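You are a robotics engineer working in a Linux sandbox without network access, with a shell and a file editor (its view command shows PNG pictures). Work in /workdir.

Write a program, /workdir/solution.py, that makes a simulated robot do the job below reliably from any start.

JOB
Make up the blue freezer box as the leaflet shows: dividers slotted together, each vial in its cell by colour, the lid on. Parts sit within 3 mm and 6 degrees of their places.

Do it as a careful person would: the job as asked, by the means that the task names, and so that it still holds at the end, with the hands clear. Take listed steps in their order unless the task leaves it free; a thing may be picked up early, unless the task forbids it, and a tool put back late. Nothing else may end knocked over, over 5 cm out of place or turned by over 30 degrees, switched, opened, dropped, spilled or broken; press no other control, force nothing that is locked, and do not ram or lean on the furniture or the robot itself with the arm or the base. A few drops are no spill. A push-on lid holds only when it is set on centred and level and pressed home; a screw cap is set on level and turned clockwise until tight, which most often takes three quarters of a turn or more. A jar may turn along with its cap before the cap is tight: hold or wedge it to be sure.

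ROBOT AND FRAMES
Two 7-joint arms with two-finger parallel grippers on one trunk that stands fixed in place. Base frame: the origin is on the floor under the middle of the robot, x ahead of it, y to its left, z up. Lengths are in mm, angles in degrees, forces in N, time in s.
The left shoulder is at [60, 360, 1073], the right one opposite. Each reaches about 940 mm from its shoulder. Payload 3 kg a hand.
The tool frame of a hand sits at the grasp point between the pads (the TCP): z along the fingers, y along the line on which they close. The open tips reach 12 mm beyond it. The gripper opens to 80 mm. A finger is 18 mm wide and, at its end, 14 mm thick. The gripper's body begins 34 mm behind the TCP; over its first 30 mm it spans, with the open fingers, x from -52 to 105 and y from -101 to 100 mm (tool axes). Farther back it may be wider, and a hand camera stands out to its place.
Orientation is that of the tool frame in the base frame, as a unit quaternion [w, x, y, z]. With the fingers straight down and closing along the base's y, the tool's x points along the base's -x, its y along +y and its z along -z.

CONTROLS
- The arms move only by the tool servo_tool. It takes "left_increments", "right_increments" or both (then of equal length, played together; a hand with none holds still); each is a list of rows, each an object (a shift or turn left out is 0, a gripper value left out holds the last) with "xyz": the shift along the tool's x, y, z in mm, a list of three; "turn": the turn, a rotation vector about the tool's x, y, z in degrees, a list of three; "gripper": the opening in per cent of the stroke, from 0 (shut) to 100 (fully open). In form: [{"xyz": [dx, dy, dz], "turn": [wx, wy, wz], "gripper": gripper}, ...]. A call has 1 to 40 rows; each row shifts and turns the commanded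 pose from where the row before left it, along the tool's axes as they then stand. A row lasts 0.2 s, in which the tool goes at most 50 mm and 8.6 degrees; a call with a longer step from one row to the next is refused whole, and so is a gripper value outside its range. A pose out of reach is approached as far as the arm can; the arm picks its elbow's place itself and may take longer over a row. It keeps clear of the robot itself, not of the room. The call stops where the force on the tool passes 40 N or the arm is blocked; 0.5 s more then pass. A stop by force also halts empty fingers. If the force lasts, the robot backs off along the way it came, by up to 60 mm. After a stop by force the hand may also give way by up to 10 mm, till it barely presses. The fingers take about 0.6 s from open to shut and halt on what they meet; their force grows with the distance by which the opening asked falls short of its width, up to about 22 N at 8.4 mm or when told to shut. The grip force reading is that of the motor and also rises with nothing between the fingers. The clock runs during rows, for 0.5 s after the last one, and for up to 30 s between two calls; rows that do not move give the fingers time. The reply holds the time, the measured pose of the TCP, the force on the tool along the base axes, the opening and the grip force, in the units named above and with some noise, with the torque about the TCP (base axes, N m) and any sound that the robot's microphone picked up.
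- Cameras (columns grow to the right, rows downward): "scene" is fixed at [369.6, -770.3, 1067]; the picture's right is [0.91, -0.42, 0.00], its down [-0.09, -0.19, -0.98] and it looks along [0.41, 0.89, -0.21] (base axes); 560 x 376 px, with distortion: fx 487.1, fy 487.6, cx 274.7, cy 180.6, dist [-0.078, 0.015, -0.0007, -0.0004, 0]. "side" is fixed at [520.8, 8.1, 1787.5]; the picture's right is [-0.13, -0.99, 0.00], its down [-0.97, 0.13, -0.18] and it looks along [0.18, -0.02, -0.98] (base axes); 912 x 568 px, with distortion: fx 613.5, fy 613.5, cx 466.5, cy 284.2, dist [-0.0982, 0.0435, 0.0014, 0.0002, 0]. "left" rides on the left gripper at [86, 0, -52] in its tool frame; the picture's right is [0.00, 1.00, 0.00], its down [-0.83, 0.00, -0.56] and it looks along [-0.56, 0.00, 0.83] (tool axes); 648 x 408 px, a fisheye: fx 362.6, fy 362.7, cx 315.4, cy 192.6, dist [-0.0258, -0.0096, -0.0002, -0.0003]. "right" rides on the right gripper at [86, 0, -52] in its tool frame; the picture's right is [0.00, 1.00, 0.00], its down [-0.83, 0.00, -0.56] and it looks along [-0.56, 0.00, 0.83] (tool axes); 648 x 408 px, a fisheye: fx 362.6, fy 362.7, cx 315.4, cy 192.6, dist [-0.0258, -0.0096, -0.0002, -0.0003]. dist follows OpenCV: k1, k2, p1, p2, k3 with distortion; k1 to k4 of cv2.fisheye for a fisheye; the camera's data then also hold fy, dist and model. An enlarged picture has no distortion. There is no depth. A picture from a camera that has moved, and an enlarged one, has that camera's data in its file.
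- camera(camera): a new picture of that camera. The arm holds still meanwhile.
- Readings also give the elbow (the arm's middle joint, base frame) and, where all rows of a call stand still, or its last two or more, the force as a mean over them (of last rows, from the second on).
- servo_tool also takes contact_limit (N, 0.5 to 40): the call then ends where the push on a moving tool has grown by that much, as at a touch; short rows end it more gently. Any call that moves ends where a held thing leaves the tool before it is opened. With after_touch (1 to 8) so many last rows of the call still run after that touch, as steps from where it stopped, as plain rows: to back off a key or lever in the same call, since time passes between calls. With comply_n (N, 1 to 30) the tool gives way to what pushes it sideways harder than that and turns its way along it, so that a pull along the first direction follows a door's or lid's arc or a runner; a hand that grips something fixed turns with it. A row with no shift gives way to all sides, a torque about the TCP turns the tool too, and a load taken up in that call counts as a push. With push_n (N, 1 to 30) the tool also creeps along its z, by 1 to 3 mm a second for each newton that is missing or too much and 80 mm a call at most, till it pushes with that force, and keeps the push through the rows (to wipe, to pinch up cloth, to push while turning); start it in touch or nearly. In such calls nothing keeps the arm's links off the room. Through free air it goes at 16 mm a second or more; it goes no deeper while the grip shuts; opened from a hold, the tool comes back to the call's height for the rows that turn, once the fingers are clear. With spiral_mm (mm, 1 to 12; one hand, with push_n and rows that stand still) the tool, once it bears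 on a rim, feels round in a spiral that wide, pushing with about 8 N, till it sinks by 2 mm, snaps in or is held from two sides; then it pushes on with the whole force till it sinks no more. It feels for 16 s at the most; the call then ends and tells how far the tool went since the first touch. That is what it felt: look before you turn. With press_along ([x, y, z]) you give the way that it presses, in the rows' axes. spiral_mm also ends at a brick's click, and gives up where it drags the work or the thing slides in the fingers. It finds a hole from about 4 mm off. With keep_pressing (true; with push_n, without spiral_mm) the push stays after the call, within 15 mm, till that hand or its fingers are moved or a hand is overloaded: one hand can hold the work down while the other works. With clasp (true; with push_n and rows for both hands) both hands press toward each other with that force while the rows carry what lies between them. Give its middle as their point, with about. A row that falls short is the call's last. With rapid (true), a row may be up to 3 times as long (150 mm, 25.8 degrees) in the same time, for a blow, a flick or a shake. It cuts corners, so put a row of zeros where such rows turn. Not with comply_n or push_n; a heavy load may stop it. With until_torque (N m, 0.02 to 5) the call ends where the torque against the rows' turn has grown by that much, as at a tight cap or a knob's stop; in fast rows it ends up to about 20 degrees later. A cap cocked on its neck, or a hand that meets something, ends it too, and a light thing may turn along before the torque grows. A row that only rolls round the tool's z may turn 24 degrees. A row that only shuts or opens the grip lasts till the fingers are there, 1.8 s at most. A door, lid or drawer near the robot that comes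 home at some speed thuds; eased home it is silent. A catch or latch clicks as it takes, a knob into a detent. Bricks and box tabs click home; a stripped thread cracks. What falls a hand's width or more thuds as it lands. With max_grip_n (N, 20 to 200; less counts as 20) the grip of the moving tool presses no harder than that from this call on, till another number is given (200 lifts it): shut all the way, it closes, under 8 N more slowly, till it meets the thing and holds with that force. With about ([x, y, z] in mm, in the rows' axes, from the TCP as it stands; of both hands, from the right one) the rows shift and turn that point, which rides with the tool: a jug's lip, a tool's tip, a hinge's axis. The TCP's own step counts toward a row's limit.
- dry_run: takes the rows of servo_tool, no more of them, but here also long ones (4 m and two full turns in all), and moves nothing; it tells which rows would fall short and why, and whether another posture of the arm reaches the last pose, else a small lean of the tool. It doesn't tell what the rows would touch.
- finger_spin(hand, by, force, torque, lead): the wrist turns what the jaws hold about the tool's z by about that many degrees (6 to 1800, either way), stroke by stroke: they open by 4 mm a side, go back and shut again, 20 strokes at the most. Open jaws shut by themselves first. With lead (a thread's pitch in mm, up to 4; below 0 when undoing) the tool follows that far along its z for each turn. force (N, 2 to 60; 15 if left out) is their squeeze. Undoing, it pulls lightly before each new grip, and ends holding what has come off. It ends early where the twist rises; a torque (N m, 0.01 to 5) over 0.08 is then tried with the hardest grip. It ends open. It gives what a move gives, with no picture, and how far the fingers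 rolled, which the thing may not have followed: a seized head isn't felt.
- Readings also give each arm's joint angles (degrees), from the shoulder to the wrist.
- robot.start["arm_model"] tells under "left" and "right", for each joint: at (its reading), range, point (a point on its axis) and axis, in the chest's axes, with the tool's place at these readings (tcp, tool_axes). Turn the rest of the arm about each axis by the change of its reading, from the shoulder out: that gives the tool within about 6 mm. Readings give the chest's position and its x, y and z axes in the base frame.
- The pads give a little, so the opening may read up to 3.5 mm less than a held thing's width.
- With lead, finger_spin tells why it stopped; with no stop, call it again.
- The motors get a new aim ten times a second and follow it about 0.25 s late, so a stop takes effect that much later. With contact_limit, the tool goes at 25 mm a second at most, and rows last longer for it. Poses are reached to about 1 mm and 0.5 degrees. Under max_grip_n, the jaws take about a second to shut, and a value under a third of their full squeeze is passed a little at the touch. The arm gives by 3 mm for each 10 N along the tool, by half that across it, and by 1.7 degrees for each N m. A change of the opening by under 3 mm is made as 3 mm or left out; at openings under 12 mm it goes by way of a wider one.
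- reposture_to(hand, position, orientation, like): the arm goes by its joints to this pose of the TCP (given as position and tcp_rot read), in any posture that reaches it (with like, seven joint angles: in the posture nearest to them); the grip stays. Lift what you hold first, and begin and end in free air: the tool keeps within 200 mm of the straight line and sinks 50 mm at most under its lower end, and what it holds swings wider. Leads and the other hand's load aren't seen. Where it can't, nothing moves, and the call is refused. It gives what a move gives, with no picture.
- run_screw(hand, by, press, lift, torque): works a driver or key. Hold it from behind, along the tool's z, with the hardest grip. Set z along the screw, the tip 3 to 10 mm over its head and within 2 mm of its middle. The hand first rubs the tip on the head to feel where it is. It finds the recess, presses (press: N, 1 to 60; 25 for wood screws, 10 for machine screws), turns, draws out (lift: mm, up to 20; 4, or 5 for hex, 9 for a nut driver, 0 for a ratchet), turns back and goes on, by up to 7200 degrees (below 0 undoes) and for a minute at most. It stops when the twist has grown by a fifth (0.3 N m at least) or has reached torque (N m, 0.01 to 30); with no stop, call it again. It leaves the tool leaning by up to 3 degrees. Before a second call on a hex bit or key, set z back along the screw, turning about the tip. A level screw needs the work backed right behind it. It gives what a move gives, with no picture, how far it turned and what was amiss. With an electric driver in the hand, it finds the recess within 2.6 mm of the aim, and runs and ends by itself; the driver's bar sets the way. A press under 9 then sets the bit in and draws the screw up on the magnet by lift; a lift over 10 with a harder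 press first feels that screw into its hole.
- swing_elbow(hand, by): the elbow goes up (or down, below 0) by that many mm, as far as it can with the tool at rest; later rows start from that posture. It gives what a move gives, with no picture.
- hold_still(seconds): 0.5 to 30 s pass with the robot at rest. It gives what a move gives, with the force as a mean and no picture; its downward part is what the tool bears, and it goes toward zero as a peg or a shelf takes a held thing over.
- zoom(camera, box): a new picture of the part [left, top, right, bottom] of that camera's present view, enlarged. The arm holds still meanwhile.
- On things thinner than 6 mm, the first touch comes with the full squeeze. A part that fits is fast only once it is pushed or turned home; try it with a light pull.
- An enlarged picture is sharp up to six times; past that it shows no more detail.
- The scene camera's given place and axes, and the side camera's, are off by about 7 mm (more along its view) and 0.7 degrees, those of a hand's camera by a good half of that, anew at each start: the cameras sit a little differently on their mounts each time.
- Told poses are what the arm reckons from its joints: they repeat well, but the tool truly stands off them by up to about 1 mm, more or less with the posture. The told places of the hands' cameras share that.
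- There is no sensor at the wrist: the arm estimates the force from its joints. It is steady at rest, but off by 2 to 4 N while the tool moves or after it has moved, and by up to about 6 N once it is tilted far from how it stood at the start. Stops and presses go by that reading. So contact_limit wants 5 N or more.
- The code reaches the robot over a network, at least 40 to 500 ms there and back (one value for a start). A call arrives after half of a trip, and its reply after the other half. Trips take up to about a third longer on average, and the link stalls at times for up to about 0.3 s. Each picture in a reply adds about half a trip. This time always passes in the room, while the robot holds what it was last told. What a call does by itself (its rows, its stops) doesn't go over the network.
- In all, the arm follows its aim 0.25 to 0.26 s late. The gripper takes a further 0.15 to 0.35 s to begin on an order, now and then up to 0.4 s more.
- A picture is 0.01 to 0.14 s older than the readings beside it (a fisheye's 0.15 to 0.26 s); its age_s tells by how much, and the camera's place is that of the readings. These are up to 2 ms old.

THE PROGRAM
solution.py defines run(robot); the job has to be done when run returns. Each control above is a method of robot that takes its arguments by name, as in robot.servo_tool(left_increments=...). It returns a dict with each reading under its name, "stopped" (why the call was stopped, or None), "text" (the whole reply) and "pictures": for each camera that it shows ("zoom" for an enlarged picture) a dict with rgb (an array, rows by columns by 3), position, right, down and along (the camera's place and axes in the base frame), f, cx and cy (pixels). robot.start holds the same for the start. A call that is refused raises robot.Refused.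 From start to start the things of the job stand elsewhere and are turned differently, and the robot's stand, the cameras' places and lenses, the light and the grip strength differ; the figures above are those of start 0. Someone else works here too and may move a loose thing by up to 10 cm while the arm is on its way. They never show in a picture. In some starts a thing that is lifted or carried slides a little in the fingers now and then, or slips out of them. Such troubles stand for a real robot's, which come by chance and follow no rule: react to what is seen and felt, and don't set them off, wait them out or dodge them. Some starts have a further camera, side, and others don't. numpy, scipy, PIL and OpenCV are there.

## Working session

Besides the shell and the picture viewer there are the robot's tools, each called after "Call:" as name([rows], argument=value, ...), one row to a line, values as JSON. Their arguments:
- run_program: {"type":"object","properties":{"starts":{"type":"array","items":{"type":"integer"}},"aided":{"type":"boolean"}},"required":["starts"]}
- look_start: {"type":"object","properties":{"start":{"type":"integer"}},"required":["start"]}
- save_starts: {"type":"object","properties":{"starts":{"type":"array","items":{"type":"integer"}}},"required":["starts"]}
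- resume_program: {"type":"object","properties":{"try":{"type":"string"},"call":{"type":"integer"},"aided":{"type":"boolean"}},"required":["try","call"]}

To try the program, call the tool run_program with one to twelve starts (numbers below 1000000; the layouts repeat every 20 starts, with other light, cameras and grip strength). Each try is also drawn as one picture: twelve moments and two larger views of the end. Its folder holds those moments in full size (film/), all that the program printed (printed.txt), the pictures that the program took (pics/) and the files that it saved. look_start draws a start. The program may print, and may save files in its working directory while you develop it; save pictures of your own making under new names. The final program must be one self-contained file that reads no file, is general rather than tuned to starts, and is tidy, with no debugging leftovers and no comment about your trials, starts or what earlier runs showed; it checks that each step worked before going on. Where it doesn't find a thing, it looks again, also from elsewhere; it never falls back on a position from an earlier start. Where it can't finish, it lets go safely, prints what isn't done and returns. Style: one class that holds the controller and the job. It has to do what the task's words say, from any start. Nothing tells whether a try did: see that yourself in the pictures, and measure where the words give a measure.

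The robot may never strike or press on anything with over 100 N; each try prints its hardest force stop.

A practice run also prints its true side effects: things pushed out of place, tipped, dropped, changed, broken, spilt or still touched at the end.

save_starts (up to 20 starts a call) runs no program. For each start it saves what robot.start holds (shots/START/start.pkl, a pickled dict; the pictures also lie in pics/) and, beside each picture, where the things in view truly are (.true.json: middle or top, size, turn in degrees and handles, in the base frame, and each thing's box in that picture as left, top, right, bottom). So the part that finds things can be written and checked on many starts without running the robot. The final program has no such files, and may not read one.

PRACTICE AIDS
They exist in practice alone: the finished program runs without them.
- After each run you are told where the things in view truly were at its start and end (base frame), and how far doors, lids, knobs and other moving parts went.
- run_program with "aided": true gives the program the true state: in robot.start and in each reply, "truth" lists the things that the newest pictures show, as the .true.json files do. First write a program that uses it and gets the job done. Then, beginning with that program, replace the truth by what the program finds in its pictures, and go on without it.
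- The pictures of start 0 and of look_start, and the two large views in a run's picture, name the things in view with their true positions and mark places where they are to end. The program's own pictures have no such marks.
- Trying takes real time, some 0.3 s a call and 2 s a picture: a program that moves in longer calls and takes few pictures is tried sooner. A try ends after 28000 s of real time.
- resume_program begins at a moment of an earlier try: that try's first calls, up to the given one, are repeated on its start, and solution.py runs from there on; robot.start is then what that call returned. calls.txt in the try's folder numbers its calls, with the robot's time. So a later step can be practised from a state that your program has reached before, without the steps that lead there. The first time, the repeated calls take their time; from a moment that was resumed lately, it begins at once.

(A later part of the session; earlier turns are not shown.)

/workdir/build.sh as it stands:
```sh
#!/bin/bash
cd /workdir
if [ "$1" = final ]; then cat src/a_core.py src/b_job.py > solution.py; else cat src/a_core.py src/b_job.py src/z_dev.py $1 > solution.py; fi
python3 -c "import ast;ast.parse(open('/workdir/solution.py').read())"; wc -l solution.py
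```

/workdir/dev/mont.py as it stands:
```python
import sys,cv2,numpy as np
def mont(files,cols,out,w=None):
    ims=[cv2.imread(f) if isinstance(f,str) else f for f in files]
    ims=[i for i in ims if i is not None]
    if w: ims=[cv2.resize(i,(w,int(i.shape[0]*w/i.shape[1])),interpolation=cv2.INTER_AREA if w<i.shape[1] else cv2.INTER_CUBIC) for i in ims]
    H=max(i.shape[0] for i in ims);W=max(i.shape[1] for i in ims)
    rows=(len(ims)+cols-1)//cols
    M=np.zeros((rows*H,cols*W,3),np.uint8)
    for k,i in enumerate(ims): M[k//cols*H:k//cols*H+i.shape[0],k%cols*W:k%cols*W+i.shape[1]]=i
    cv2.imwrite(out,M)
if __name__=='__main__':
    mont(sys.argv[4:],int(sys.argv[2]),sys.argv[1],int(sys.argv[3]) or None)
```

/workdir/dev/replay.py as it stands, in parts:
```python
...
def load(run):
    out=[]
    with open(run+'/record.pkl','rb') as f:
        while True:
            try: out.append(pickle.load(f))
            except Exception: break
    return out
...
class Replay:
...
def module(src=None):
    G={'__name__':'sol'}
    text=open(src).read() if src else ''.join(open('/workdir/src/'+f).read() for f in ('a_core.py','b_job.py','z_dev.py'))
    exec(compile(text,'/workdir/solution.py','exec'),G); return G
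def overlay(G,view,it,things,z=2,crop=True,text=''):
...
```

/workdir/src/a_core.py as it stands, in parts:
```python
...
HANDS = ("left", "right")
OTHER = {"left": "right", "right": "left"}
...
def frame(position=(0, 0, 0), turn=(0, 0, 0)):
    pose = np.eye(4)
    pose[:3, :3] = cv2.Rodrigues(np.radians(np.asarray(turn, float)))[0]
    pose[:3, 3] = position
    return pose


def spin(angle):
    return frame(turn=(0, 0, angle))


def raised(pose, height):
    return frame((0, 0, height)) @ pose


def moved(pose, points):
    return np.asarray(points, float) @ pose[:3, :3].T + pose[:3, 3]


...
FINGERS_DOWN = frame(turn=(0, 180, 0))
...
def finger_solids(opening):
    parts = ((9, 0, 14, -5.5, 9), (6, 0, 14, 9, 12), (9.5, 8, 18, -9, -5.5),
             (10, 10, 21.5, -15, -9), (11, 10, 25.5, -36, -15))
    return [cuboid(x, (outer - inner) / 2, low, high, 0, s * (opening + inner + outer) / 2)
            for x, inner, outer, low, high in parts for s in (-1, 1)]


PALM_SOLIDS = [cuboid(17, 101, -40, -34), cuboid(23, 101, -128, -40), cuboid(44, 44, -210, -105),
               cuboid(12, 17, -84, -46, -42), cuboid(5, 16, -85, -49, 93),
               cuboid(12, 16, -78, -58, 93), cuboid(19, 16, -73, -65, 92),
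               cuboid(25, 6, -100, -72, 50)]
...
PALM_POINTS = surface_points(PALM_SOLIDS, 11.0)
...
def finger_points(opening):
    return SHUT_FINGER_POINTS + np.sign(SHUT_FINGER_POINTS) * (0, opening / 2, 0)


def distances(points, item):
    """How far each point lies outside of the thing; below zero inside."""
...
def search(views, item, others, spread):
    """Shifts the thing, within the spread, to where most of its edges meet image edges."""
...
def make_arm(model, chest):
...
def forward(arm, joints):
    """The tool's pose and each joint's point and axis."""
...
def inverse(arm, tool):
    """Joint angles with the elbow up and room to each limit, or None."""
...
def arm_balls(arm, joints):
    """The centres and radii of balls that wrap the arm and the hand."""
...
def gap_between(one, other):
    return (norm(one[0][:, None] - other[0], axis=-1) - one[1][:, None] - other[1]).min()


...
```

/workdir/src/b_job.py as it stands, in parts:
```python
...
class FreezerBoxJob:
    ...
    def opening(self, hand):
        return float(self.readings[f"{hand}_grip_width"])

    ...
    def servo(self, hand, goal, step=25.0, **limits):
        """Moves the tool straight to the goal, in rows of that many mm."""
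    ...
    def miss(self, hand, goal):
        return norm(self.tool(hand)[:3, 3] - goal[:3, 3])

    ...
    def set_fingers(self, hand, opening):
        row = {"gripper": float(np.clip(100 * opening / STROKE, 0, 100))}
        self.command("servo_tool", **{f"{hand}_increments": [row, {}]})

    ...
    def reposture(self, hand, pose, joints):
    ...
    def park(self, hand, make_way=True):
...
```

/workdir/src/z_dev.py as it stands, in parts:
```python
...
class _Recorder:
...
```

```bash
cd /workdir; ls -ld --time-style=full-iso runs/012*/solution.py runs/012*/film.png | awk '{print $7,$9}' | sort; grep -h "   end" runs/012*/printed.txt | awk '{print}' | grep -vE " -?[0-2]\.[0-9]* *\]" ; grep -l "heard" runs/012*/printed.txt; grep -h "heard" runs/012*/printed.txt | cut -c1-200
```

```text
00:00:00.000000000 runs/012_start0/film.png
00:00:00.000000000 runs/012_start11/film.png
00:00:00.000000000 runs/012_start13/film.png
00:00:00.000000000 runs/012_start14/film.png
00:00:00.000000000 runs/012_start15/film.png
00:00:00.000000000 runs/012_start17/film.png
00:00:00.000000000 runs/012_start19/film.png
00:00:00.000000000 runs/012_start2/film.png
00:00:00.000000000 runs/012_start4/film.png
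00:00:00.000000000 runs/012_start5/film.png
00:00:00.000000000 runs/012_start6/film.png
00:00:00.000000000 runs/012_start9/film.png
14:39:51.955842747 runs/012_start11/solution.py
14:39:52.947113498 runs/012_start0/solution.py
14:39:54.100283419 runs/012_start15/solution.py
14:39:56.199698324 runs/012_start19/solution.py
14:40:45.718622762 runs/012_start5/solution.py
14:40:46.133202198 runs/012_start4/solution.py
14:40:47.809167748 runs/012_start6/solution.py
14:40:49.790992960 runs/012_start2/solution.py
14:41:33.775229248 runs/012_start9/solution.py
14:41:35.180312754 runs/012_start14/solution.py
14:41:35.391616412 runs/012_start17/solution.py
14:41:36.054352092 runs/012_start13/solution.py
   end [ 0.06 -0.3  16.07] 12.0
   end [ 0.41  0.07 13.1 ] 15.0
   end [ 0.58 -0.48 14.16] 15.0
   end [ 0.53  0.29 13.45] 15.0
runs/012_start11/printed.txt
   [192] t=322.4 repos left [753.4, 238.7, 944.2] w 0.0 F [3.0, -2.8, -1.2]  stopped (left hand): the held thing left the tool; the commanded pose is now the measured one heard: thud
```

View /workdir/runs/012_start11/film.png

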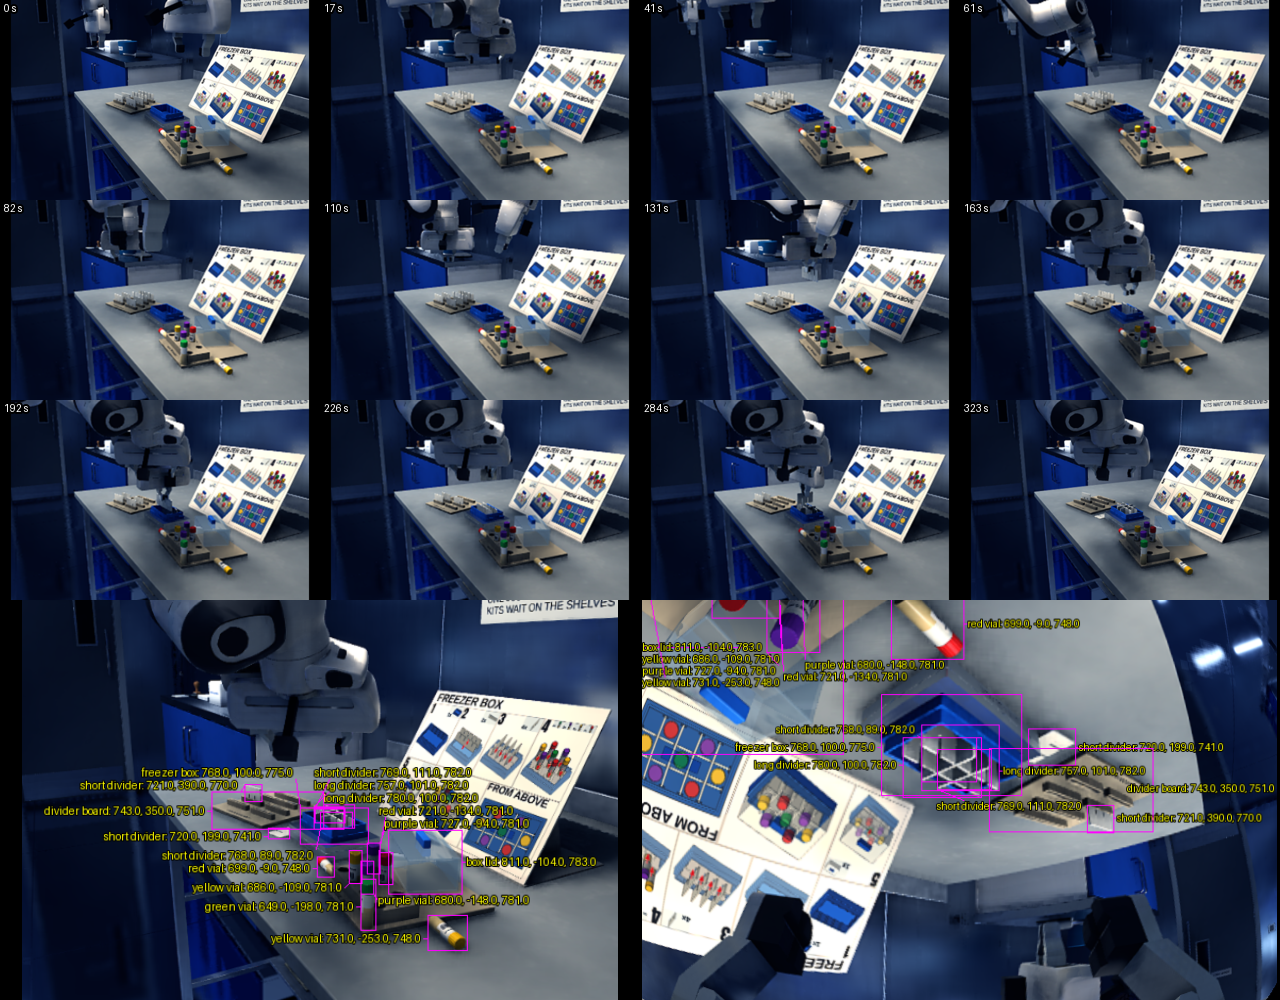

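```bash
cd /workdir/dev && cat > t11.py <<'EOF'
from replay import *
from dv import *
for f in sorted(glob.glob('/workdir/runs/012*')):
    rec=load(f); st=rec[0][2]
    chest=np.eye(4); chest[:3,:3]=np.array(st['chest axes']).T; chest[:3,3]=st['chest position']
    last=st; rows=[]
    for n,a,r in rec[1:]:
        if n in('refused','reposture_to'):
            h=a['hand']; arm=make_arm(st['arm_model'][h],chest)
            j0=np.array(last[h+'_joint angles']); j1=np.array(a['like'])
            P=np.array([forward(arm,j)[0][:3,3] for j in np.linspace(j0,j1,30)])
            u=P[-1]-P[0]; t=((P-P[0])@u/(u@u+1e-9)).clip(0,1); dev=norm(P-P[0]-t[:,None]*u,axis=1).max()
            sink=min(P[0,2],P[-1,2])-P[:,2].min()
            if n=='refused': print(f[-8:],h,'REFUSED dev %.0f sink %.0f'%(dev,sink),j0.round(),j1.round())
            else: rows.append((dev,sink,np.abs(np.array(r[h+'_joint angles'])-j1).max(),np.abs(j1-j0).max()))
        if 'time' in r and 'left_joint angles' in r: last=r
    print('   ok max',np.array(rows).max(0))
print(st['arm_model']['left']['range'],st['arm_model']['right']['range'])
EOF
python3 t11.py; cd ..; for s in 4 9 13 0; do grep -E "genexpr" runs/012_start$s/printed.txt | cut -c1-130 | awk '{k=$4 $5; if(1) print}' | grep -vE "box|board" | awk '{print}' | sort -t= -k3 -r | grep -E "green|lid|leaf" | head -7; echo; done
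```

```text
   ok max [125.47   2.63   3.1  181.1 ]
   ok max [126.74   0.86  53.74 147.92]
   ok max [ 99.11   9.88  13.6  147.27]
_start14 left REFUSED dev 13 sink 0 [ 15.  41.   2.  82.  19.  58. -98.] [ 37.  43.  -1.  74. -28.  64. -81.]
   ok max [47.22  0.    1.27 98.75]
   ok max [110.57   0.71   4.99 160.01]
_start17 left REFUSED dev 13 sink 0 [14. 32.  0. 88. 30. 62. 78.] [ 35.  32.  -1.  94. -21.  55. 100.]
   ok max [ 34.95   0.95   0.9  100.76]
_start19 left REFUSED dev 13 sink 0 [15. 30. -1. 91. 31. 61. 77.] [ 35.  30.  -1.  96. -21.  55. 101.]
   ok max [27.61  0.71  2.01 78.54]
2_start2 left REFUSED dev 13 sink 0 [15. 32. -0. 88. 30. 62. 77.] [ 36.  32.  -1.  94. -21.  55. 101.]
   ok max [ 33.57   0.59   1.58 100.85]
   ok max [128.45   4.97   3.46 152.58]
2_start5 right REFUSED dev 26 sink 0 [ 23.  14.  -3. 105.  18.  73.  50.] [ 34.   7.   2. 137.  39.  10. -51.]
   ok max [128.34   2.58   2.72 157.39]
2_start6 right REFUSED dev 38 sink 0 [ 10.  11.   0. 110.  17.  71.  50.] [ 26.   1.   0. 143.  51.  14. -71.]
   ok max [ 97.12   0.81   3.43 147.19]
   ok max [124.06   0.89   3.22 150.54]
[[-164.0, 164.0], [-99.0, 99.0], [-164.0, 164.0], [6.0, 174.0], [-164.0, 164.0], [-33.0, 179.0], [-209.0, 119.0]] [[-164.0, 164.0], [-99.0, 99.0], [-164.0, 164.0], [6.0, 174.0], [-164.0, 164.0], [-33.0, 179.0], [-209.0, 119.0]]
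   [67] fit <genexpr> green vial n=4 q=0.74 at [ 547.46 -188.04  747.36] yaw -12.4 lean 90.2 d [ 1.19 -0.49 -0.76] [-28.28   0.16 
   [67] fit <genexpr> green vial n=4 q=0.74 at [ 547.42 -187.41  746.46] yaw 179.5 lean 89.3 d [ 1.25 -0.01 -0.85] [ 1.03 -0.72 -0
   [67] fit <genexpr> green vial n=4 q=0.74 at [ 547.42 -187.18  746.34] yaw -164.8 lean 89.2 d [ 1.26  0.44 -0.73] [30.76 -0.89  
   [67] fit <genexpr>  lid n=4 q=0.72 at [ 686.75 -113.63  749.07] yaw 90.0 lean 0.4 d [-0.16  0.51 -0.67] [-0.35 -0.24  0.36]
   [67] fit <genexpr> green vial n=4 q=0.53 at [ 437.52 -193.71  756.55] yaw -161.2 lean 99.2 d [ 0.61  0.06 -0.25] [22.17  9.39  
   [67] fit <genexpr> green vial n=4 q=0.52 at [ 436.9  -185.36  756.67] yaw 179.5 lean 99.4 d [ 0.69  0.05 -0.43] [1.06 9.37 0.  
   [5] fit <genexpr>  leaflet n=2 q=0.51 at [830.82  35.13 863.25] yaw -89.1 lean 61.9 d [ 4.61 -5.08  4.9 ] [-1.09  0.25 -0.12]

   [5] fit <genexpr>  leaflet n=2 q=0.86 at [954.27   7.6  873.49] yaw -97.1 lean 60.9 d [ 3.28  6.42 -4.98] [-2.07  0.71  0.3 ]
   [67] fit <genexpr> green vial n=4 q=0.72 at [ 596.59 -325.32  749.31] yaw 12.2 lean 91.6 d [ 1.43  0.54 -0.44] [32.45  1.67  0.
   [67] fit <genexpr> green vial n=4 q=0.72 at [ 596.51 -325.5   749.37] yaw -1.1 lean 91.6 d [ 1.36  0.2  -0.59] [ 2.7   1.59 -0.
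   [67] fit <genexpr> green vial n=4 q=0.72 at [ 596.5  -325.61  749.53] yaw -16.3 lean 91.8 d [ 1.37 -0.16 -0.58] [-27.13   1.83 
   [67] fit <genexpr>  lid n=4 q=0.71 at [ 750.97 -254.98  748.97] yaw -76.6 lean 0.5 d [ 0.01 -0.89 -0.31] [ 0.49 -0.09 -0.44]
   [67] fit <genexpr> green vial n=4 q=0.48 at [ 485.93 -319.58  752.24] yaw 163.7 lean 94.5 d [ 1.29 -0.3  -0.22] [-26.5    4.66 
   [67] fit <genexpr> green vial n=4 q=0.47 at [ 485.95 -321.94  753.68] yaw 179.5 lean 95.9 d [ 1.18 -0.13 -0.36] [ 0.95  5.89 -0

   [5] fit <genexpr>  leaflet n=2 q=0.84 at [888.64  94.9  884.11] yaw -80.0 lean 60.6 d [ 3.04 10.61  9.67] [-2.39  1.91  1.28]
   [67] fit <genexpr> green vial n=4 q=0.75 at [ 547.04 -273.36  746.06] yaw -165.2 lean 88.1 d [ 1.23  0.53 -0.52] [30.53 -1.95  
   [67] fit <genexpr> green vial n=4 q=0.75 at [ 547.01 -273.95  746.87] yaw 164.7 lean 89.2 d [ 1.45 -0.26 -0.63] [-28.73  -0.82 
   [67] fit <genexpr> green vial n=4 q=0.75 at [ 547.01 -273.8   746.75] yaw 179.5 lean 89.1 d [ 1.46  0.13 -0.67] [ 1.07 -0.9   0
   [67] fit <genexpr>  lid n=4 q=0.73 at [ 717.52 -242.79  749.43] yaw 18.4 lean 0.4 d [-0.07  0.08 -0.87] [0.38 0.   0.22]
   [67] fit <genexpr> green vial n=4 q=0.50 at [ 437.83 -283.95  748.53] yaw -166.5 lean 90.9 d [ 1.42 -0.31  0.21] [18.32  0.92  
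   [67] fit <genexpr> green vial n=4 q=0.48 at [ 436.67 -276.51  753.84] yaw -178.0 lean 96.3 d [ 1.22 -0.2  -0.13] [-3.83  6.26 -

   [5] fit <genexpr>  leaflet n=2 q=0.90 at [1022.98  -64.24  877.38] yaw -85.9 lean 60.3 d [ 2.35  4.52 -2.3 ] [-2.68  1.    0.5 
   [67] fit <genexpr>  lid n=4 q=0.79 at [1030.82 -196.21  752.33] yaw 4.0 lean 0.1 d [ 1.01 -0.46 -0.71] [ 0.06 -0.02  1.83]
   [67] fit <genexpr> green vial n=4 q=0.74 at [ 648.69 -262.88  740.41] yaw -0.0 lean 1.8 d [ 0.13  0.08 -0.78] [ 0.3  -1.75  0. 
   [67] fit <genexpr>  lid n=4 q=0.70 at [ 808.8  -221.46  749.46] yaw -88.8 lean 0.4 d [ 0.12 -0.42 -0.28] [ 0.18  0.36 -0.39]
   [5] fit <genexpr>  leaflet n=2 q=0.38 at [928.49 -44.4  871.4 ] yaw -74.6 lean 63.6 d [-5.09 -4.41  2.05] [ 0.58  1.59 -1.96]
```

```bash
cd /workdir/dev && cat > t11.py <<'EOF'
from replay import *
from dv import *
ok=[]
for f in sorted(glob.glob('/workdir/runs/01[12]*')):
    rec=load(f); st=rec[0][2]
    chest=np.eye(4); chest[:3,:3]=np.array(st['chest axes']).T; chest[:3,3]=st['chest position']
    last=st; arms={h:make_arm(st['arm_model'][h],chest) for h in HANDS}
    for n,a,r in rec[1:]:
        if n in('refused','reposture_to'):
            h=a['hand']; arm=arms[h]
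            j0=np.array(last[h+'_joint angles']); j1=np.array(a['like']); o=arm_balls(arms[OTHER[h]],np.array(last[OTHER[h]+'_joint angles']))
            g=[gap_between(arm_balls(arm,j),o) for j in np.linspace(j0,j1,12)]
            b=arm_balls(arm,j1); D=norm(b[0][:,None]-o[0],axis=-1)-b[1][:,None]-o[1]; k=np.unravel_index(D.argmin(),D.shape)
            row=(round(min(g)),round(g[0]),round(g[-1]),int(k[0]),int(k[1]),h,j1.round().astype(int).tolist())
            if n=='refused': print(f[-8:],'REFUSED',row)
            else: ok.append(row)
        if 'time' in r and 'left_joint angles' in r: last=r
for r in sorted(ok)[:14]: print(r)
print()
for r in sorted(ok,key=lambda r:r[-1][5])[:8]: print(r)
EOF
python3 t11.py
```

```text
_start14 REFUSED (34, 213, 34, 9, 20, 'left', [37, 43, -1, 74, -28, 64, -81])
_start17 REFUSED (47, 231, 47, 9, 20, 'left', [35, 32, -1, 94, -21, 55, 100])
_start19 REFUSED (45, 232, 45, 10, 20, 'left', [35, 30, -1, 96, -21, 55, 101])
2_start2 REFUSED (41, 226, 41, 10, 20, 'left', [36, 32, -1, 94, -21, 55, 101])
2_start5 REFUSED (43, 100, 99, 25, 15, 'right', [34, 7, 2, 137, 39, 10, -51])
2_start6 REFUSED (47, 110, 99, 25, 15, 'right', [26, 1, 0, 143, 51, 14, -71])
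(31, 78, 99, 25, 15, 'right', [36, -2, 0, 148, 49, 9, -61])
(32, 32, 501, 20, 12, 'right', [-8, -31, 0, 149, 0, 62, -8])
(34, 34, 342, 15, 20, 'left', [-8, -30, 0, 150, 0, 61, -8])
(34, 84, 77, 27, 21, 'left', [19, 14, 2, 126, 42, 20, -67])
(34, 92, 38, 27, 21, 'left', [13, 8, 0, 130, 0, 43, -72])
(35, 216, 35, 10, 20, 'left', [38, 26, -1, 105, -23, 51, 103])
(41, 41, 313, 14, 20, 'left', [13, 21, 0, 110, 0, 48, -64])
(41, 41, 357, 27, 20, 'left', [2, 29, 1, 98, 18, 55, -101])
(41, 312, 41, 15, 27, 'left', [36, 46, -1, 72, -10, 50, 41])
(41, 347, 41, 15, 27, 'left', [31, 51, -1, 65, -9, 52, 34])
(43, 101, 97, 25, 15, 'right', [34, 7, 2, 137, 40, 10, -52])
(45, 109, 100, 27, 10, 'right', [27, 19, 2, 119, 33, 17, -51])
(45, 318, 45, 22, 20, 'left', [6, 42, 2, 76, 31, 65, -102])
(47, 47, 164, 9, 20, 'left', [21, 27, 1, 106, 16, 32, -42])

(31, 78, 99, 25, 15, 'right', [36, -2, 0, 148, 49, 9, -61])
(91, 338, 91, 22, 15, 'right', [36, -2, 0, 148, 49, 9, -61])
(89, 334, 89, 27, 15, 'right', [36, -2, 0, 148, 49, 9, -61])
(81, 314, 81, 27, 15, 'right', [36, -2, 0, 148, 49, 9, -61])
(92, 346, 92, 27, 15, 'right', [36, -2, 0, 148, 49, 9, -61])
(77, 324, 77, 27, 15, 'right', [36, -2, 0, 148, 49, 9, -61])
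(51, 285, 51, 22, 14, 'right', [36, -2, 0, 148, 49, 9, -61])
(43, 101, 97, 25, 15, 'right', [34, 7, 2, 137, 40, 10, -52])
```

```bash
cd /workdir && python3 - <<'EOF'
import re,glob,numpy as np
for f in sorted(glob.glob('runs/01[12]*/printed.txt')):
    out=[]
    for l in open(f):
        if 'measure_load' in l:
            m=re.search(r'\[(\d+)\] fit measure_load (.*) n=2 q=(\S+).* d \[(.*?)\] \[(.*?)\]',l)
            d=np.array(m[4].split(),float); t=np.array(m[5].split(),float)
            if np.abs(d).max()>2.8 or np.abs(t).max()>2 or float(m[3])<0.5: out.append(f'{m[1]} {m[2]} q{m[3]} {d} {t}')
    print(f[5:16],out)
EOF
python3 - <<'EOF'
import sys; sys.path.insert(0,'/workdir/dev')
from replay import *
r=load(glob.glob('/workdir/runs/012_start11')[0])
print(r[-1][2]['text'][:900]); print(r[-1][2].keys()); 
print([t for t in r[-1][2].get('truth',[])][:2])
for n,a,x in r:
    if n=='zoom': print(a,{k:v for k,v in x['pictures']['zoom'].items()}, x.keys()); break
EOF
ls runs/012_start11/pics | head; python3 -c "
import cv2,glob
print({cv2.imread(f).shape for f in glob.glob('/workdir/runs/012_start11/pics/*.png')})"
```

```text
011_start1/ ['317 purple vial q0.74 [0.71 1.21 2.2 ] [ 0.16  2.12 -0.  ]', '413 yellow vial q0.72 [ 2.86 -0.4   1.36] [0.22 2.24 0.  ]', '509  lid q0.47 [ 1.03 -0.1   2.58] [0.69 0.01 0.64]']
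012_start0/ ['311 purple vial q0.75 [-2.26  0.57  2.92] [-0.42  0.4  -0.  ]']
012_start11 []
012_start13 ['88  long divider q0.90 [ 0.17 -0.16 -3.72] [ 0.16  0.52 -0.21]', '274 red vial q0.70 [-1.82  0.22  3.76] [0.01 1.3  0.  ]']
012_start14 []
012_start15 ['294 purple vial q0.68 [-0.04  0.79  2.88] [-0.18  2.19 -0.  ]']
012_start17 []
012_start19 []
012_start2/ []
012_start4/ ['270 red vial q0.77 [-2.08 -0.45  3.53] [ 0.18 -0.5  -0.  ]']
012_start5/ []
012_start6/ []
012_start9/ []
time: 322.4
left_position: [753.4, 238.7, 944.2]
left_tcp_rot: [0.001, 0.341, 0.94, -0.002]
left_wrist_force: [3.0, -2.8, -1.2]
left_torque: [0.12, 0.37, -0.12]
left_grip_width: 0.0
left_gripper_force: 21.8
left_joint angles: [11.0, 34.4, -1.6, 88.1, 1.5, 57.5, -30.9]
left_elbow: [302.1, 314.9, 1287.0]
right_position: [644.0, -51.8, 959.2]
right_tcp_rot: [0.225, -0.407, 0.879, 0.105]
right_wrist_force: [-0.7, -2.3, -2.7]
right_torque: [0.26, -0.08, -0.02]
right_grip_width: 80.0
right_gripper_force: 0.0
right_joint angles: [26.9, 18.8, 2.1, 119.4, 32.6, 17.3, -50.1]
right_elbow: [219.2, -275.9, 1346.1]
chest position: [0.4, -1.1, 1073.2]
chest axes: [[1.0, -0.0004, -0.0005], [0.0004, 1.0, 0.0011], [0.0005, -0.0011, 1.0]]
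heard: thud
stopped (left hand): the held thing left the tool; the commanded pose is now the measured one
dict_keys(['stopped', 'text', 'time', 'left_position', 'left_tcp_rot', 'left_wrist_force', 'left_torque', 'left_grip_width', 'left_gripper_force', 'left_joint angles', 'left_elbow', 'right_position', 'right_tcp_rot', 'right_wrist_force', 'right_torque', 'right_grip_width', 'right_gripper_force', 'right_joint angles', 'right_elbow', 'chest position', 'chest axes', 'heard', 'stopped (left hand)', 'truth', 'pictures'])
[{'name': 'long divider', 'centre': [780.0, 100.0, 782.0], 'size': [109.0, 2.0, 40.0], 'yaw': -90.0, 'tilt': 0, 'foot_top_z': [762.0, 802.0]}, {'name': 'long divider', 'centre': [757.0, 101.0, 782.0], 'size': [109.0, 2.0, 40.0], 'yaw': -90.0, 'tilt': 0, 'foot_top_z': [762.0, 802.0]}]
{'camera': 'left', 'box': [200, 78, 429, 307]} {'position': array([779.9, 310.8, 957.8]), 'right': array([ 0.9957, -0.0921,  0.0017]), 'down': array([-0.0583, -0.6157,  0.7859]), 'along': array([-0.0713, -0.7826, -0.6185]), 'f': 950.5, 'cx': 326.6, 'cy': 324.2, 'age_s': 0.182, 'rgb': None} dict_keys(['stopped', 'text', '2.62 times; it has an f, cx and cy of its own', 'truth', 'pictures'])
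000_left.json
000_left.png
000_right.json
000_right.png
000_scene.json
000_scene.png
000_side.json
000_side.png
005_left.json
005_left.png
{(408, 648, 3), (568, 912, 3), (376, 560, 3), (648, 648, 3)}
```

```bash
cd /workdir && cat > /tmp/exp.py <<'EOF'


def run(robot):
    job = FreezerBoxJob(_Recorder(robot))
    job.bench = 740
    import io, contextlib
    def gap():
        a = moved(job.tool("right"), np.vstack([PALM_POINTS, finger_points(12)]))
        other = SimpleNamespace(kind="hand", pose=job.tool("left"), shape=SimpleNamespace(solids=np.array(PALM_SOLIDS + finger_solids(job.opening("left")))))
        b = SimpleNamespace(kind="hand", pose=job.tool("left"), shape=SimpleNamespace(solids=np.array(PALM_SOLIDS)))
        return round(distances(a, other).min()), round(distances(moved(job.tool("right"), PALM_POINTS), b).min())
    def pinch(x, z, roll):
        return frame((x, 0, z)) @ frame(turn=(90, 0, 0)) @ spin(roll) @ frame((0, 0, -10.75))
    def top(x, tilt, twin):
        return frame((x, 0, 40)) @ frame(turn=(0, tilt, 0)) @ spin(twin) @ FINGERS_DOWN
    part = frame((480, 0, 980))
    cases = [("long -45/+22", pinch(-45, 20, 180), 40, [top(22.5, 0, 180), top(45, 0, 180), top(22.5, 30, 180), top(0, 30, 180), top(22.5, 0, 0)]),
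             ("short ends cam down", pinch(0, 10, -90), 64, [top(0, 0, 180), top(0, 0, 0)]),
             ("short ends cam up", pinch(0, 10, 90), 64, []),
             ("short -22", pinch(-22.5, 20, 180), 40, [top(22.5, 0, 180), top(22.5, 30, 180), top(22.5, 15, 180)])]
    for name, g, width, takers in cases:
        tool = part @ g
        j = inverse(job.arms["left"], tool)
        print(name, "giver z", tool[:3, 2], "x", tool[:3, 0], None if j is None else j.round())
        if j is None or not takers:
            continue
        try:
            with contextlib.redirect_stdout(io.StringIO()):
                job.park("right", False)
                job.set_fingers("left", width)
                job.set_fingers("right", 12)
                job.reposture("left", tool, j)
            for t in takers:
                goal = part @ t
                with contextlib.redirect_stdout(io.StringIO()):
                    up = frame((0, -60, 170)) @ goal
                    job.reposture("right", up, inverse(job.arms["right"], up))
                    job.servo("right", raised(goal, 110))
                    job.servo("right", raised(goal, 40), step=10, contact_limit=10)
                    s = job.servo("right", goal, step=4, contact_limit=10)
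                print("  taker", t[:3, 3], t[:3, 2].round(1), t[:3, 0].round(1), "miss", (job.tool("right") - goal)[:3, 3], "gaps", gap(), "left moved", round(job.miss("left", tool), 1), s, job.readings["text"].split("\n")[20:])
                with contextlib.redirect_stdout(io.StringIO()):
                    job.servo("right", raised(goal, 110))
                    job.servo("right", up)
        except Exception as e:
            print("ERR", e)
EOF
./build.sh /tmp/exp.py
```

```text
1425 solution.py
```

Call:
run_program(starts=[0], aided=true)

```text
start 0: the program ran to its end; ended at 156 s after 72 calls; force stops 0; side effects: none; picture: runs/013_start0/film.png
truly, at the start (base frame, mm): long divider middle [762.0, 241.0, 770.0], turned -94.0 degrees; long divider middle [800.0, 239.0, 770.0], turned -94.0 degrees; short divider middle [683.0, 292.0, 770.0], turned -94.0 degrees; short divider middle [677.0, 202.0, 770.0], turned -94.0 degrees; short divider middle [723.0, 289.0, 770.0], turned -94.0 degrees; short divider middle [717.0, 199.0, 770.0], turned -94.0 degrees; red vial middle [687.0, -163.0, 781.0], turned -88.0 degrees; yellow vial middle [689.0, -203.0, 781.0], turned -88.0 degrees; purple vial middle [690.0, -243.0, 781.0], turned -88.0 degrees; green vial middle [648.0, -262.0, 771.0], turned 117.0 degrees; purple vial middle [726.0, -182.0, 781.0], turned -88.0 degrees; red vial middle [727.0, -222.0, 781.0], turned -88.0 degrees; yellow vial middle [729.0, -262.0, 781.0], turned -88.0 degrees; box lid middle [807.0, -219.0, 783.0], turned -88.0 degrees; divider board middle [730.0, 243.0, 751.0], turned -94.0 degrees; vial board middle [755.0, -221.0, 755.0], turned -88.0 degrees
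truly, at the end (base frame, mm): long divider middle [762.0, 241.0, 770.0], turned -94.0 degrees; long divider middle [800.0, 239.0, 770.0], turned -94.0 degrees; short divider middle [683.0, 292.0, 770.0], turned -94.0 degrees; short divider middle [677.0, 202.0, 770.0], turned -94.0 degrees; short divider middle [723.0, 289.0, 770.0], turned -94.0 degrees; short divider middle [717.0, 199.0, 770.0], turned -94.0 degrees; red vial middle [687.0, -163.0, 781.0], turned -88.0 degrees; yellow vial middle [689.0, -203.0, 781.0], turned -88.0 degrees; purple vial middle [690.0, -243.0, 781.0], turned -88.0 degrees; green vial middle [648.0, -262.0, 771.0], turned 117.0 degrees; purple vial middle [726.0, -182.0, 781.0], turned -88.0 degrees; red vial middle [727.0, -222.0, 781.0], turned -88.0 degrees; yellow vial middle [729.0, -262.0, 781.0], turned -88.0 degrees; box lid middle [807.0, -219.0, 783.0], turned -88.0 degrees; freezer box middle [768.0, 0.0, 775.0], turned -90.0 degrees; chill block middle [768.0, 0.0, 754.0], turned -90.0 degrees
long -45/+22 giver z [ 0. -1.  0.] x [-1.  0.  0.] [ 24.   6.  -1. 147. 111.  80. -64.]
  taker [22.5  0.  40. ] [-0.  0. -1.] [ 1. -0. -0.] miss [ 0.4  0.4 -0.5] gaps (18, 18) left moved 0.3 None []
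  taker [45.  0. 40.] [-0.  0. -1.] [ 1. -0. -0.] miss [ 0.   0.1 -0.4] gaps (31, 31) left moved 0.3 None []
  taker [22.5  0.  40. ] [-0.5  0.  -0.9] [ 0.9 -0.  -0.5] miss [-0.3  0.4 -0.4] gaps (32, 32) left moved 0.3 None []
  taker [ 0.  0. 40.] [-0.5  0.  -0.9] [ 0.9 -0.  -0.5] miss [0.  0.5 0.4] gaps (20, 20) left moved 0.3 None []
  taker [22.5  0.  40. ] [ 0.  0. -1.] [-1.  0. -0.] miss [ 0.4  0.1 -0.5] gaps (18, 18) left moved 0.3 None []
short ends cam down giver z [ 0. -1.  0.] x [ 0. -0. -1.] [  21.   12.   -1.  139.  108.   80. -153.]
  taker [ 0.  0. 40.] [-0.  0. -1.] [ 1. -0. -0.] miss [-0.2 -0.3 -0.2] gaps (9, 9) left moved 0.5 None []
  taker [ 0.  0. 40.] [ 0.  0. -1.] [-1.  0. -0.] miss [ 0.3 -0.2  0.3] gaps (10, 10) left moved 0.5 None []
short ends cam up giver z [ 0. -1.  0.] x [0. 0. 1.] [ 21.  12.  -1. 139. 108.  80.  27.]
short -22 giver z [ 0. -1.  0.] x [-1.  0.  0.] [ 23.   8.  -1. 143. 109.  80. -63.]
  taker [22.5  0.  40. ] [-0.  0. -1.] [ 1. -0. -0.] miss [-0.3  0.5  0. ] gaps (-1, -1) left moved 0.3 None []
  taker [22.5  0.  40. ] [-0.5  0.  -0.9] [ 0.9 -0.  -0.5] miss [-0.3 -0.3 -0.3] gaps (20, 20) left moved 0.3 None []
  taker [22.5  0.  40. ] [-0.3  0.  -1. ] [ 1.  -0.  -0.3] miss [-0.1  0.3 -0.6] gaps (10, 10) left moved 0.1 None []
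```

```bash
cd /workdir && grep -h "leaflet" runs/012*/printed.txt | cut -c1-110 | head -40; cat > /tmp/v.py <<'EOF'
import sys; sys.path.insert(0,'/workdir/dev')
from replay import *
from mont import mont
import io,contextlib
ims=[]
for s in (2,4,14,17,19,5):
    run=f'/workdir/runs/012_start{s}'
    G=module(run+'/solution.py'); best=[]
    def hook(views,item,things,q,caller):
        if item.kind=='leaflet': best.append((q,[overlay(G,v,item,things,crop=False,text=f'{s} {q:.2f}') for v in views]))
    G['_LOG'].hook=hook
    try:
        with contextlib.redirect_stdout(io.StringIO()): G['run'](Replay(run,6))
    except Done: pass
    ims+=max(best,key=lambda b:b[0])[1]
mont(ims,4,'/tmp/m.png')
EOF
python3 /tmp/v.py
```

```text
   [5] fit <genexpr>  leaflet n=2 q=0.90 at [1022.98  -64.24  877.38] yaw -85.9 lean 60.3 d [ 2.35  4.52 -2.3 
   [5] fit <genexpr>  leaflet n=2 q=0.38 at [928.49 -44.4  871.4 ] yaw -74.6 lean 63.6 d [-5.09 -4.41  2.05] [
   [43] fit survey  leaflet n=2 q=0.93 at [1025.17  -65.52  870.83] yaw -87.5 lean 60.1 d [ 1.43 -4.66 -5.06] 
   [5] fit <genexpr>  leaflet n=2 q=0.74 at [1002.43    6.05  873.15] yaw -91.7 lean 61.5 d [ 0.68  3.64 -2.97
   [39] fit survey  leaflet n=2 q=0.98 at [1005.85    6.56  878.78] yaw -91.9 lean 61.0 d [-0.61  6.57 -0.3 ] 
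   [5] fit <genexpr>  leaflet n=2 q=0.84 at [888.64  94.9  884.11] yaw -80.0 lean 60.6 d [ 3.04 10.61  9.67] [
   [5] fit <genexpr>  leaflet n=2 q=0.47 at [812.19  82.93 878.71] yaw -90.8 lean 62.3 d [ 4.55  1.53 15.59] [
   [43] fit survey  leaflet n=2 q=0.82 at [890.83  94.83 879.52] yaw -79.4 lean 59.3 d [ 0.44 -2.95 -4.12] [-1
   [5] fit <genexpr>  leaflet n=2 q=0.33 at [877.91  40.84 849.49] yaw -72.9 lean 65.8 d [-7.96 -2.42 -5.06] [
   [5] fit <genexpr>  leaflet n=2 q=0.50 at [887.83  40.15 838.58] yaw -92.7 lean 61.4 d [ -0.68 -12.89  -8.54
   [5] fit <genexpr>  leaflet n=2 q=0.90 at [910.17 -33.16 871.77] yaw -95.2 lean 60.9 d [ 4.96  4.65 -2.72] [
   [5] fit <genexpr>  leaflet n=2 q=0.26 at [829.77  88.98 869.54] yaw -108.1 lean 62.4 d [-13.23  -3.78   8.9
   [43] fit survey  leaflet n=2 q=0.85 at [909.64 -37.04 874.03] yaw -95.9 lean 61.0 d [3.9  1.9  1.26] [ 0.11
   [5] fit <genexpr>  leaflet n=2 q=0.83 at [933.49  99.34 878.88] yaw -96.6 lean 61.9 d [-4.21  6.83 -1.17] [
   [5] fit <genexpr>  leaflet n=2 q=0.54 at [925.12   5.24 875.47] yaw -96.0 lean 64.3 d [ 7.41  3.6  -2.33] [
   [5] fit <genexpr>  leaflet n=2 q=0.75 at [929.64  49.46 882.23] yaw -93.9 lean 61.8 d [-8.56  8.02 -3.51] [
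   [5] fit <genexpr>  leaflet n=2 q=0.42 at [875.36  50.14 872.95] yaw -82.4 lean 64.6 d [-2.19 -4.66  0.95] [
   [5] fit <genexpr>  leaflet n=2 q=0.30 at [835.26  22.75 868.24] yaw -100.1 lean 61.3 d [ 6.03 -7.63  5.83] 
   [5] fit <genexpr>  leaflet n=2 q=0.51 at [830.82  35.13 863.25] yaw -89.1 lean 61.9 d [ 4.61 -5.08  4.9 ] [
   [43] fit survey  leaflet n=2 q=0.52 at [827.05  37.35 860.38] yaw -88.3 lean 61.6 d [-2.27 -4.29  1.94] [-0
   [5] fit <genexpr>  leaflet n=2 q=0.88 at [877.31  44.96 869.16] yaw -85.0 lean 61.0 d [ 3.58  5.31 -1.94] [
   [5] fit <genexpr>  leaflet n=2 q=0.40 at [813.25  85.59 867.09] yaw -111.0 lean 63.8 d [ 5.69  4.16 -4.25] 
   [42] fit survey  leaflet n=2 q=0.87 at [876.2   40.93 875.61] yaw -84.5 lean 60.7 d [4.07 4.84 4.35] [-0.25
   [5] fit <genexpr>  leaflet n=2 q=0.70 at [891.57   9.4  870.53] yaw -86.6 lean 60.8 d [-6.98  8.68  5.58] [
   [5] fit <genexpr>  leaflet n=2 q=0.40 at [822.35   6.55 849.6 ] yaw -74.5 lean 64.3 d [ 5.22 -7.94 -7.9 ] [
   [43] fit survey  leaflet n=2 q=0.88 at [898.18   6.05 873.94] yaw -85.9 lean 60.3 d [ 3.77  6.06 -3.94] [-0
   [5] fit <genexpr>  leaflet n=2 q=0.45 at [863.11  12.74 869.85] yaw -87.9 lean 64.6 d [-4.98  3.67 -7.61] [
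   [5] fit <genexpr>  leaflet n=2 q=0.86 at [954.27   7.6  873.49] yaw -97.1 lean 60.9 d [ 3.28  6.42 -4.98] [
   [43] fit survey  leaflet n=2 q=0.91 at [957.86   8.94 875.67] yaw -97.8 lean 60.7 d [-1.78  3.55 -1.91] [-0
```

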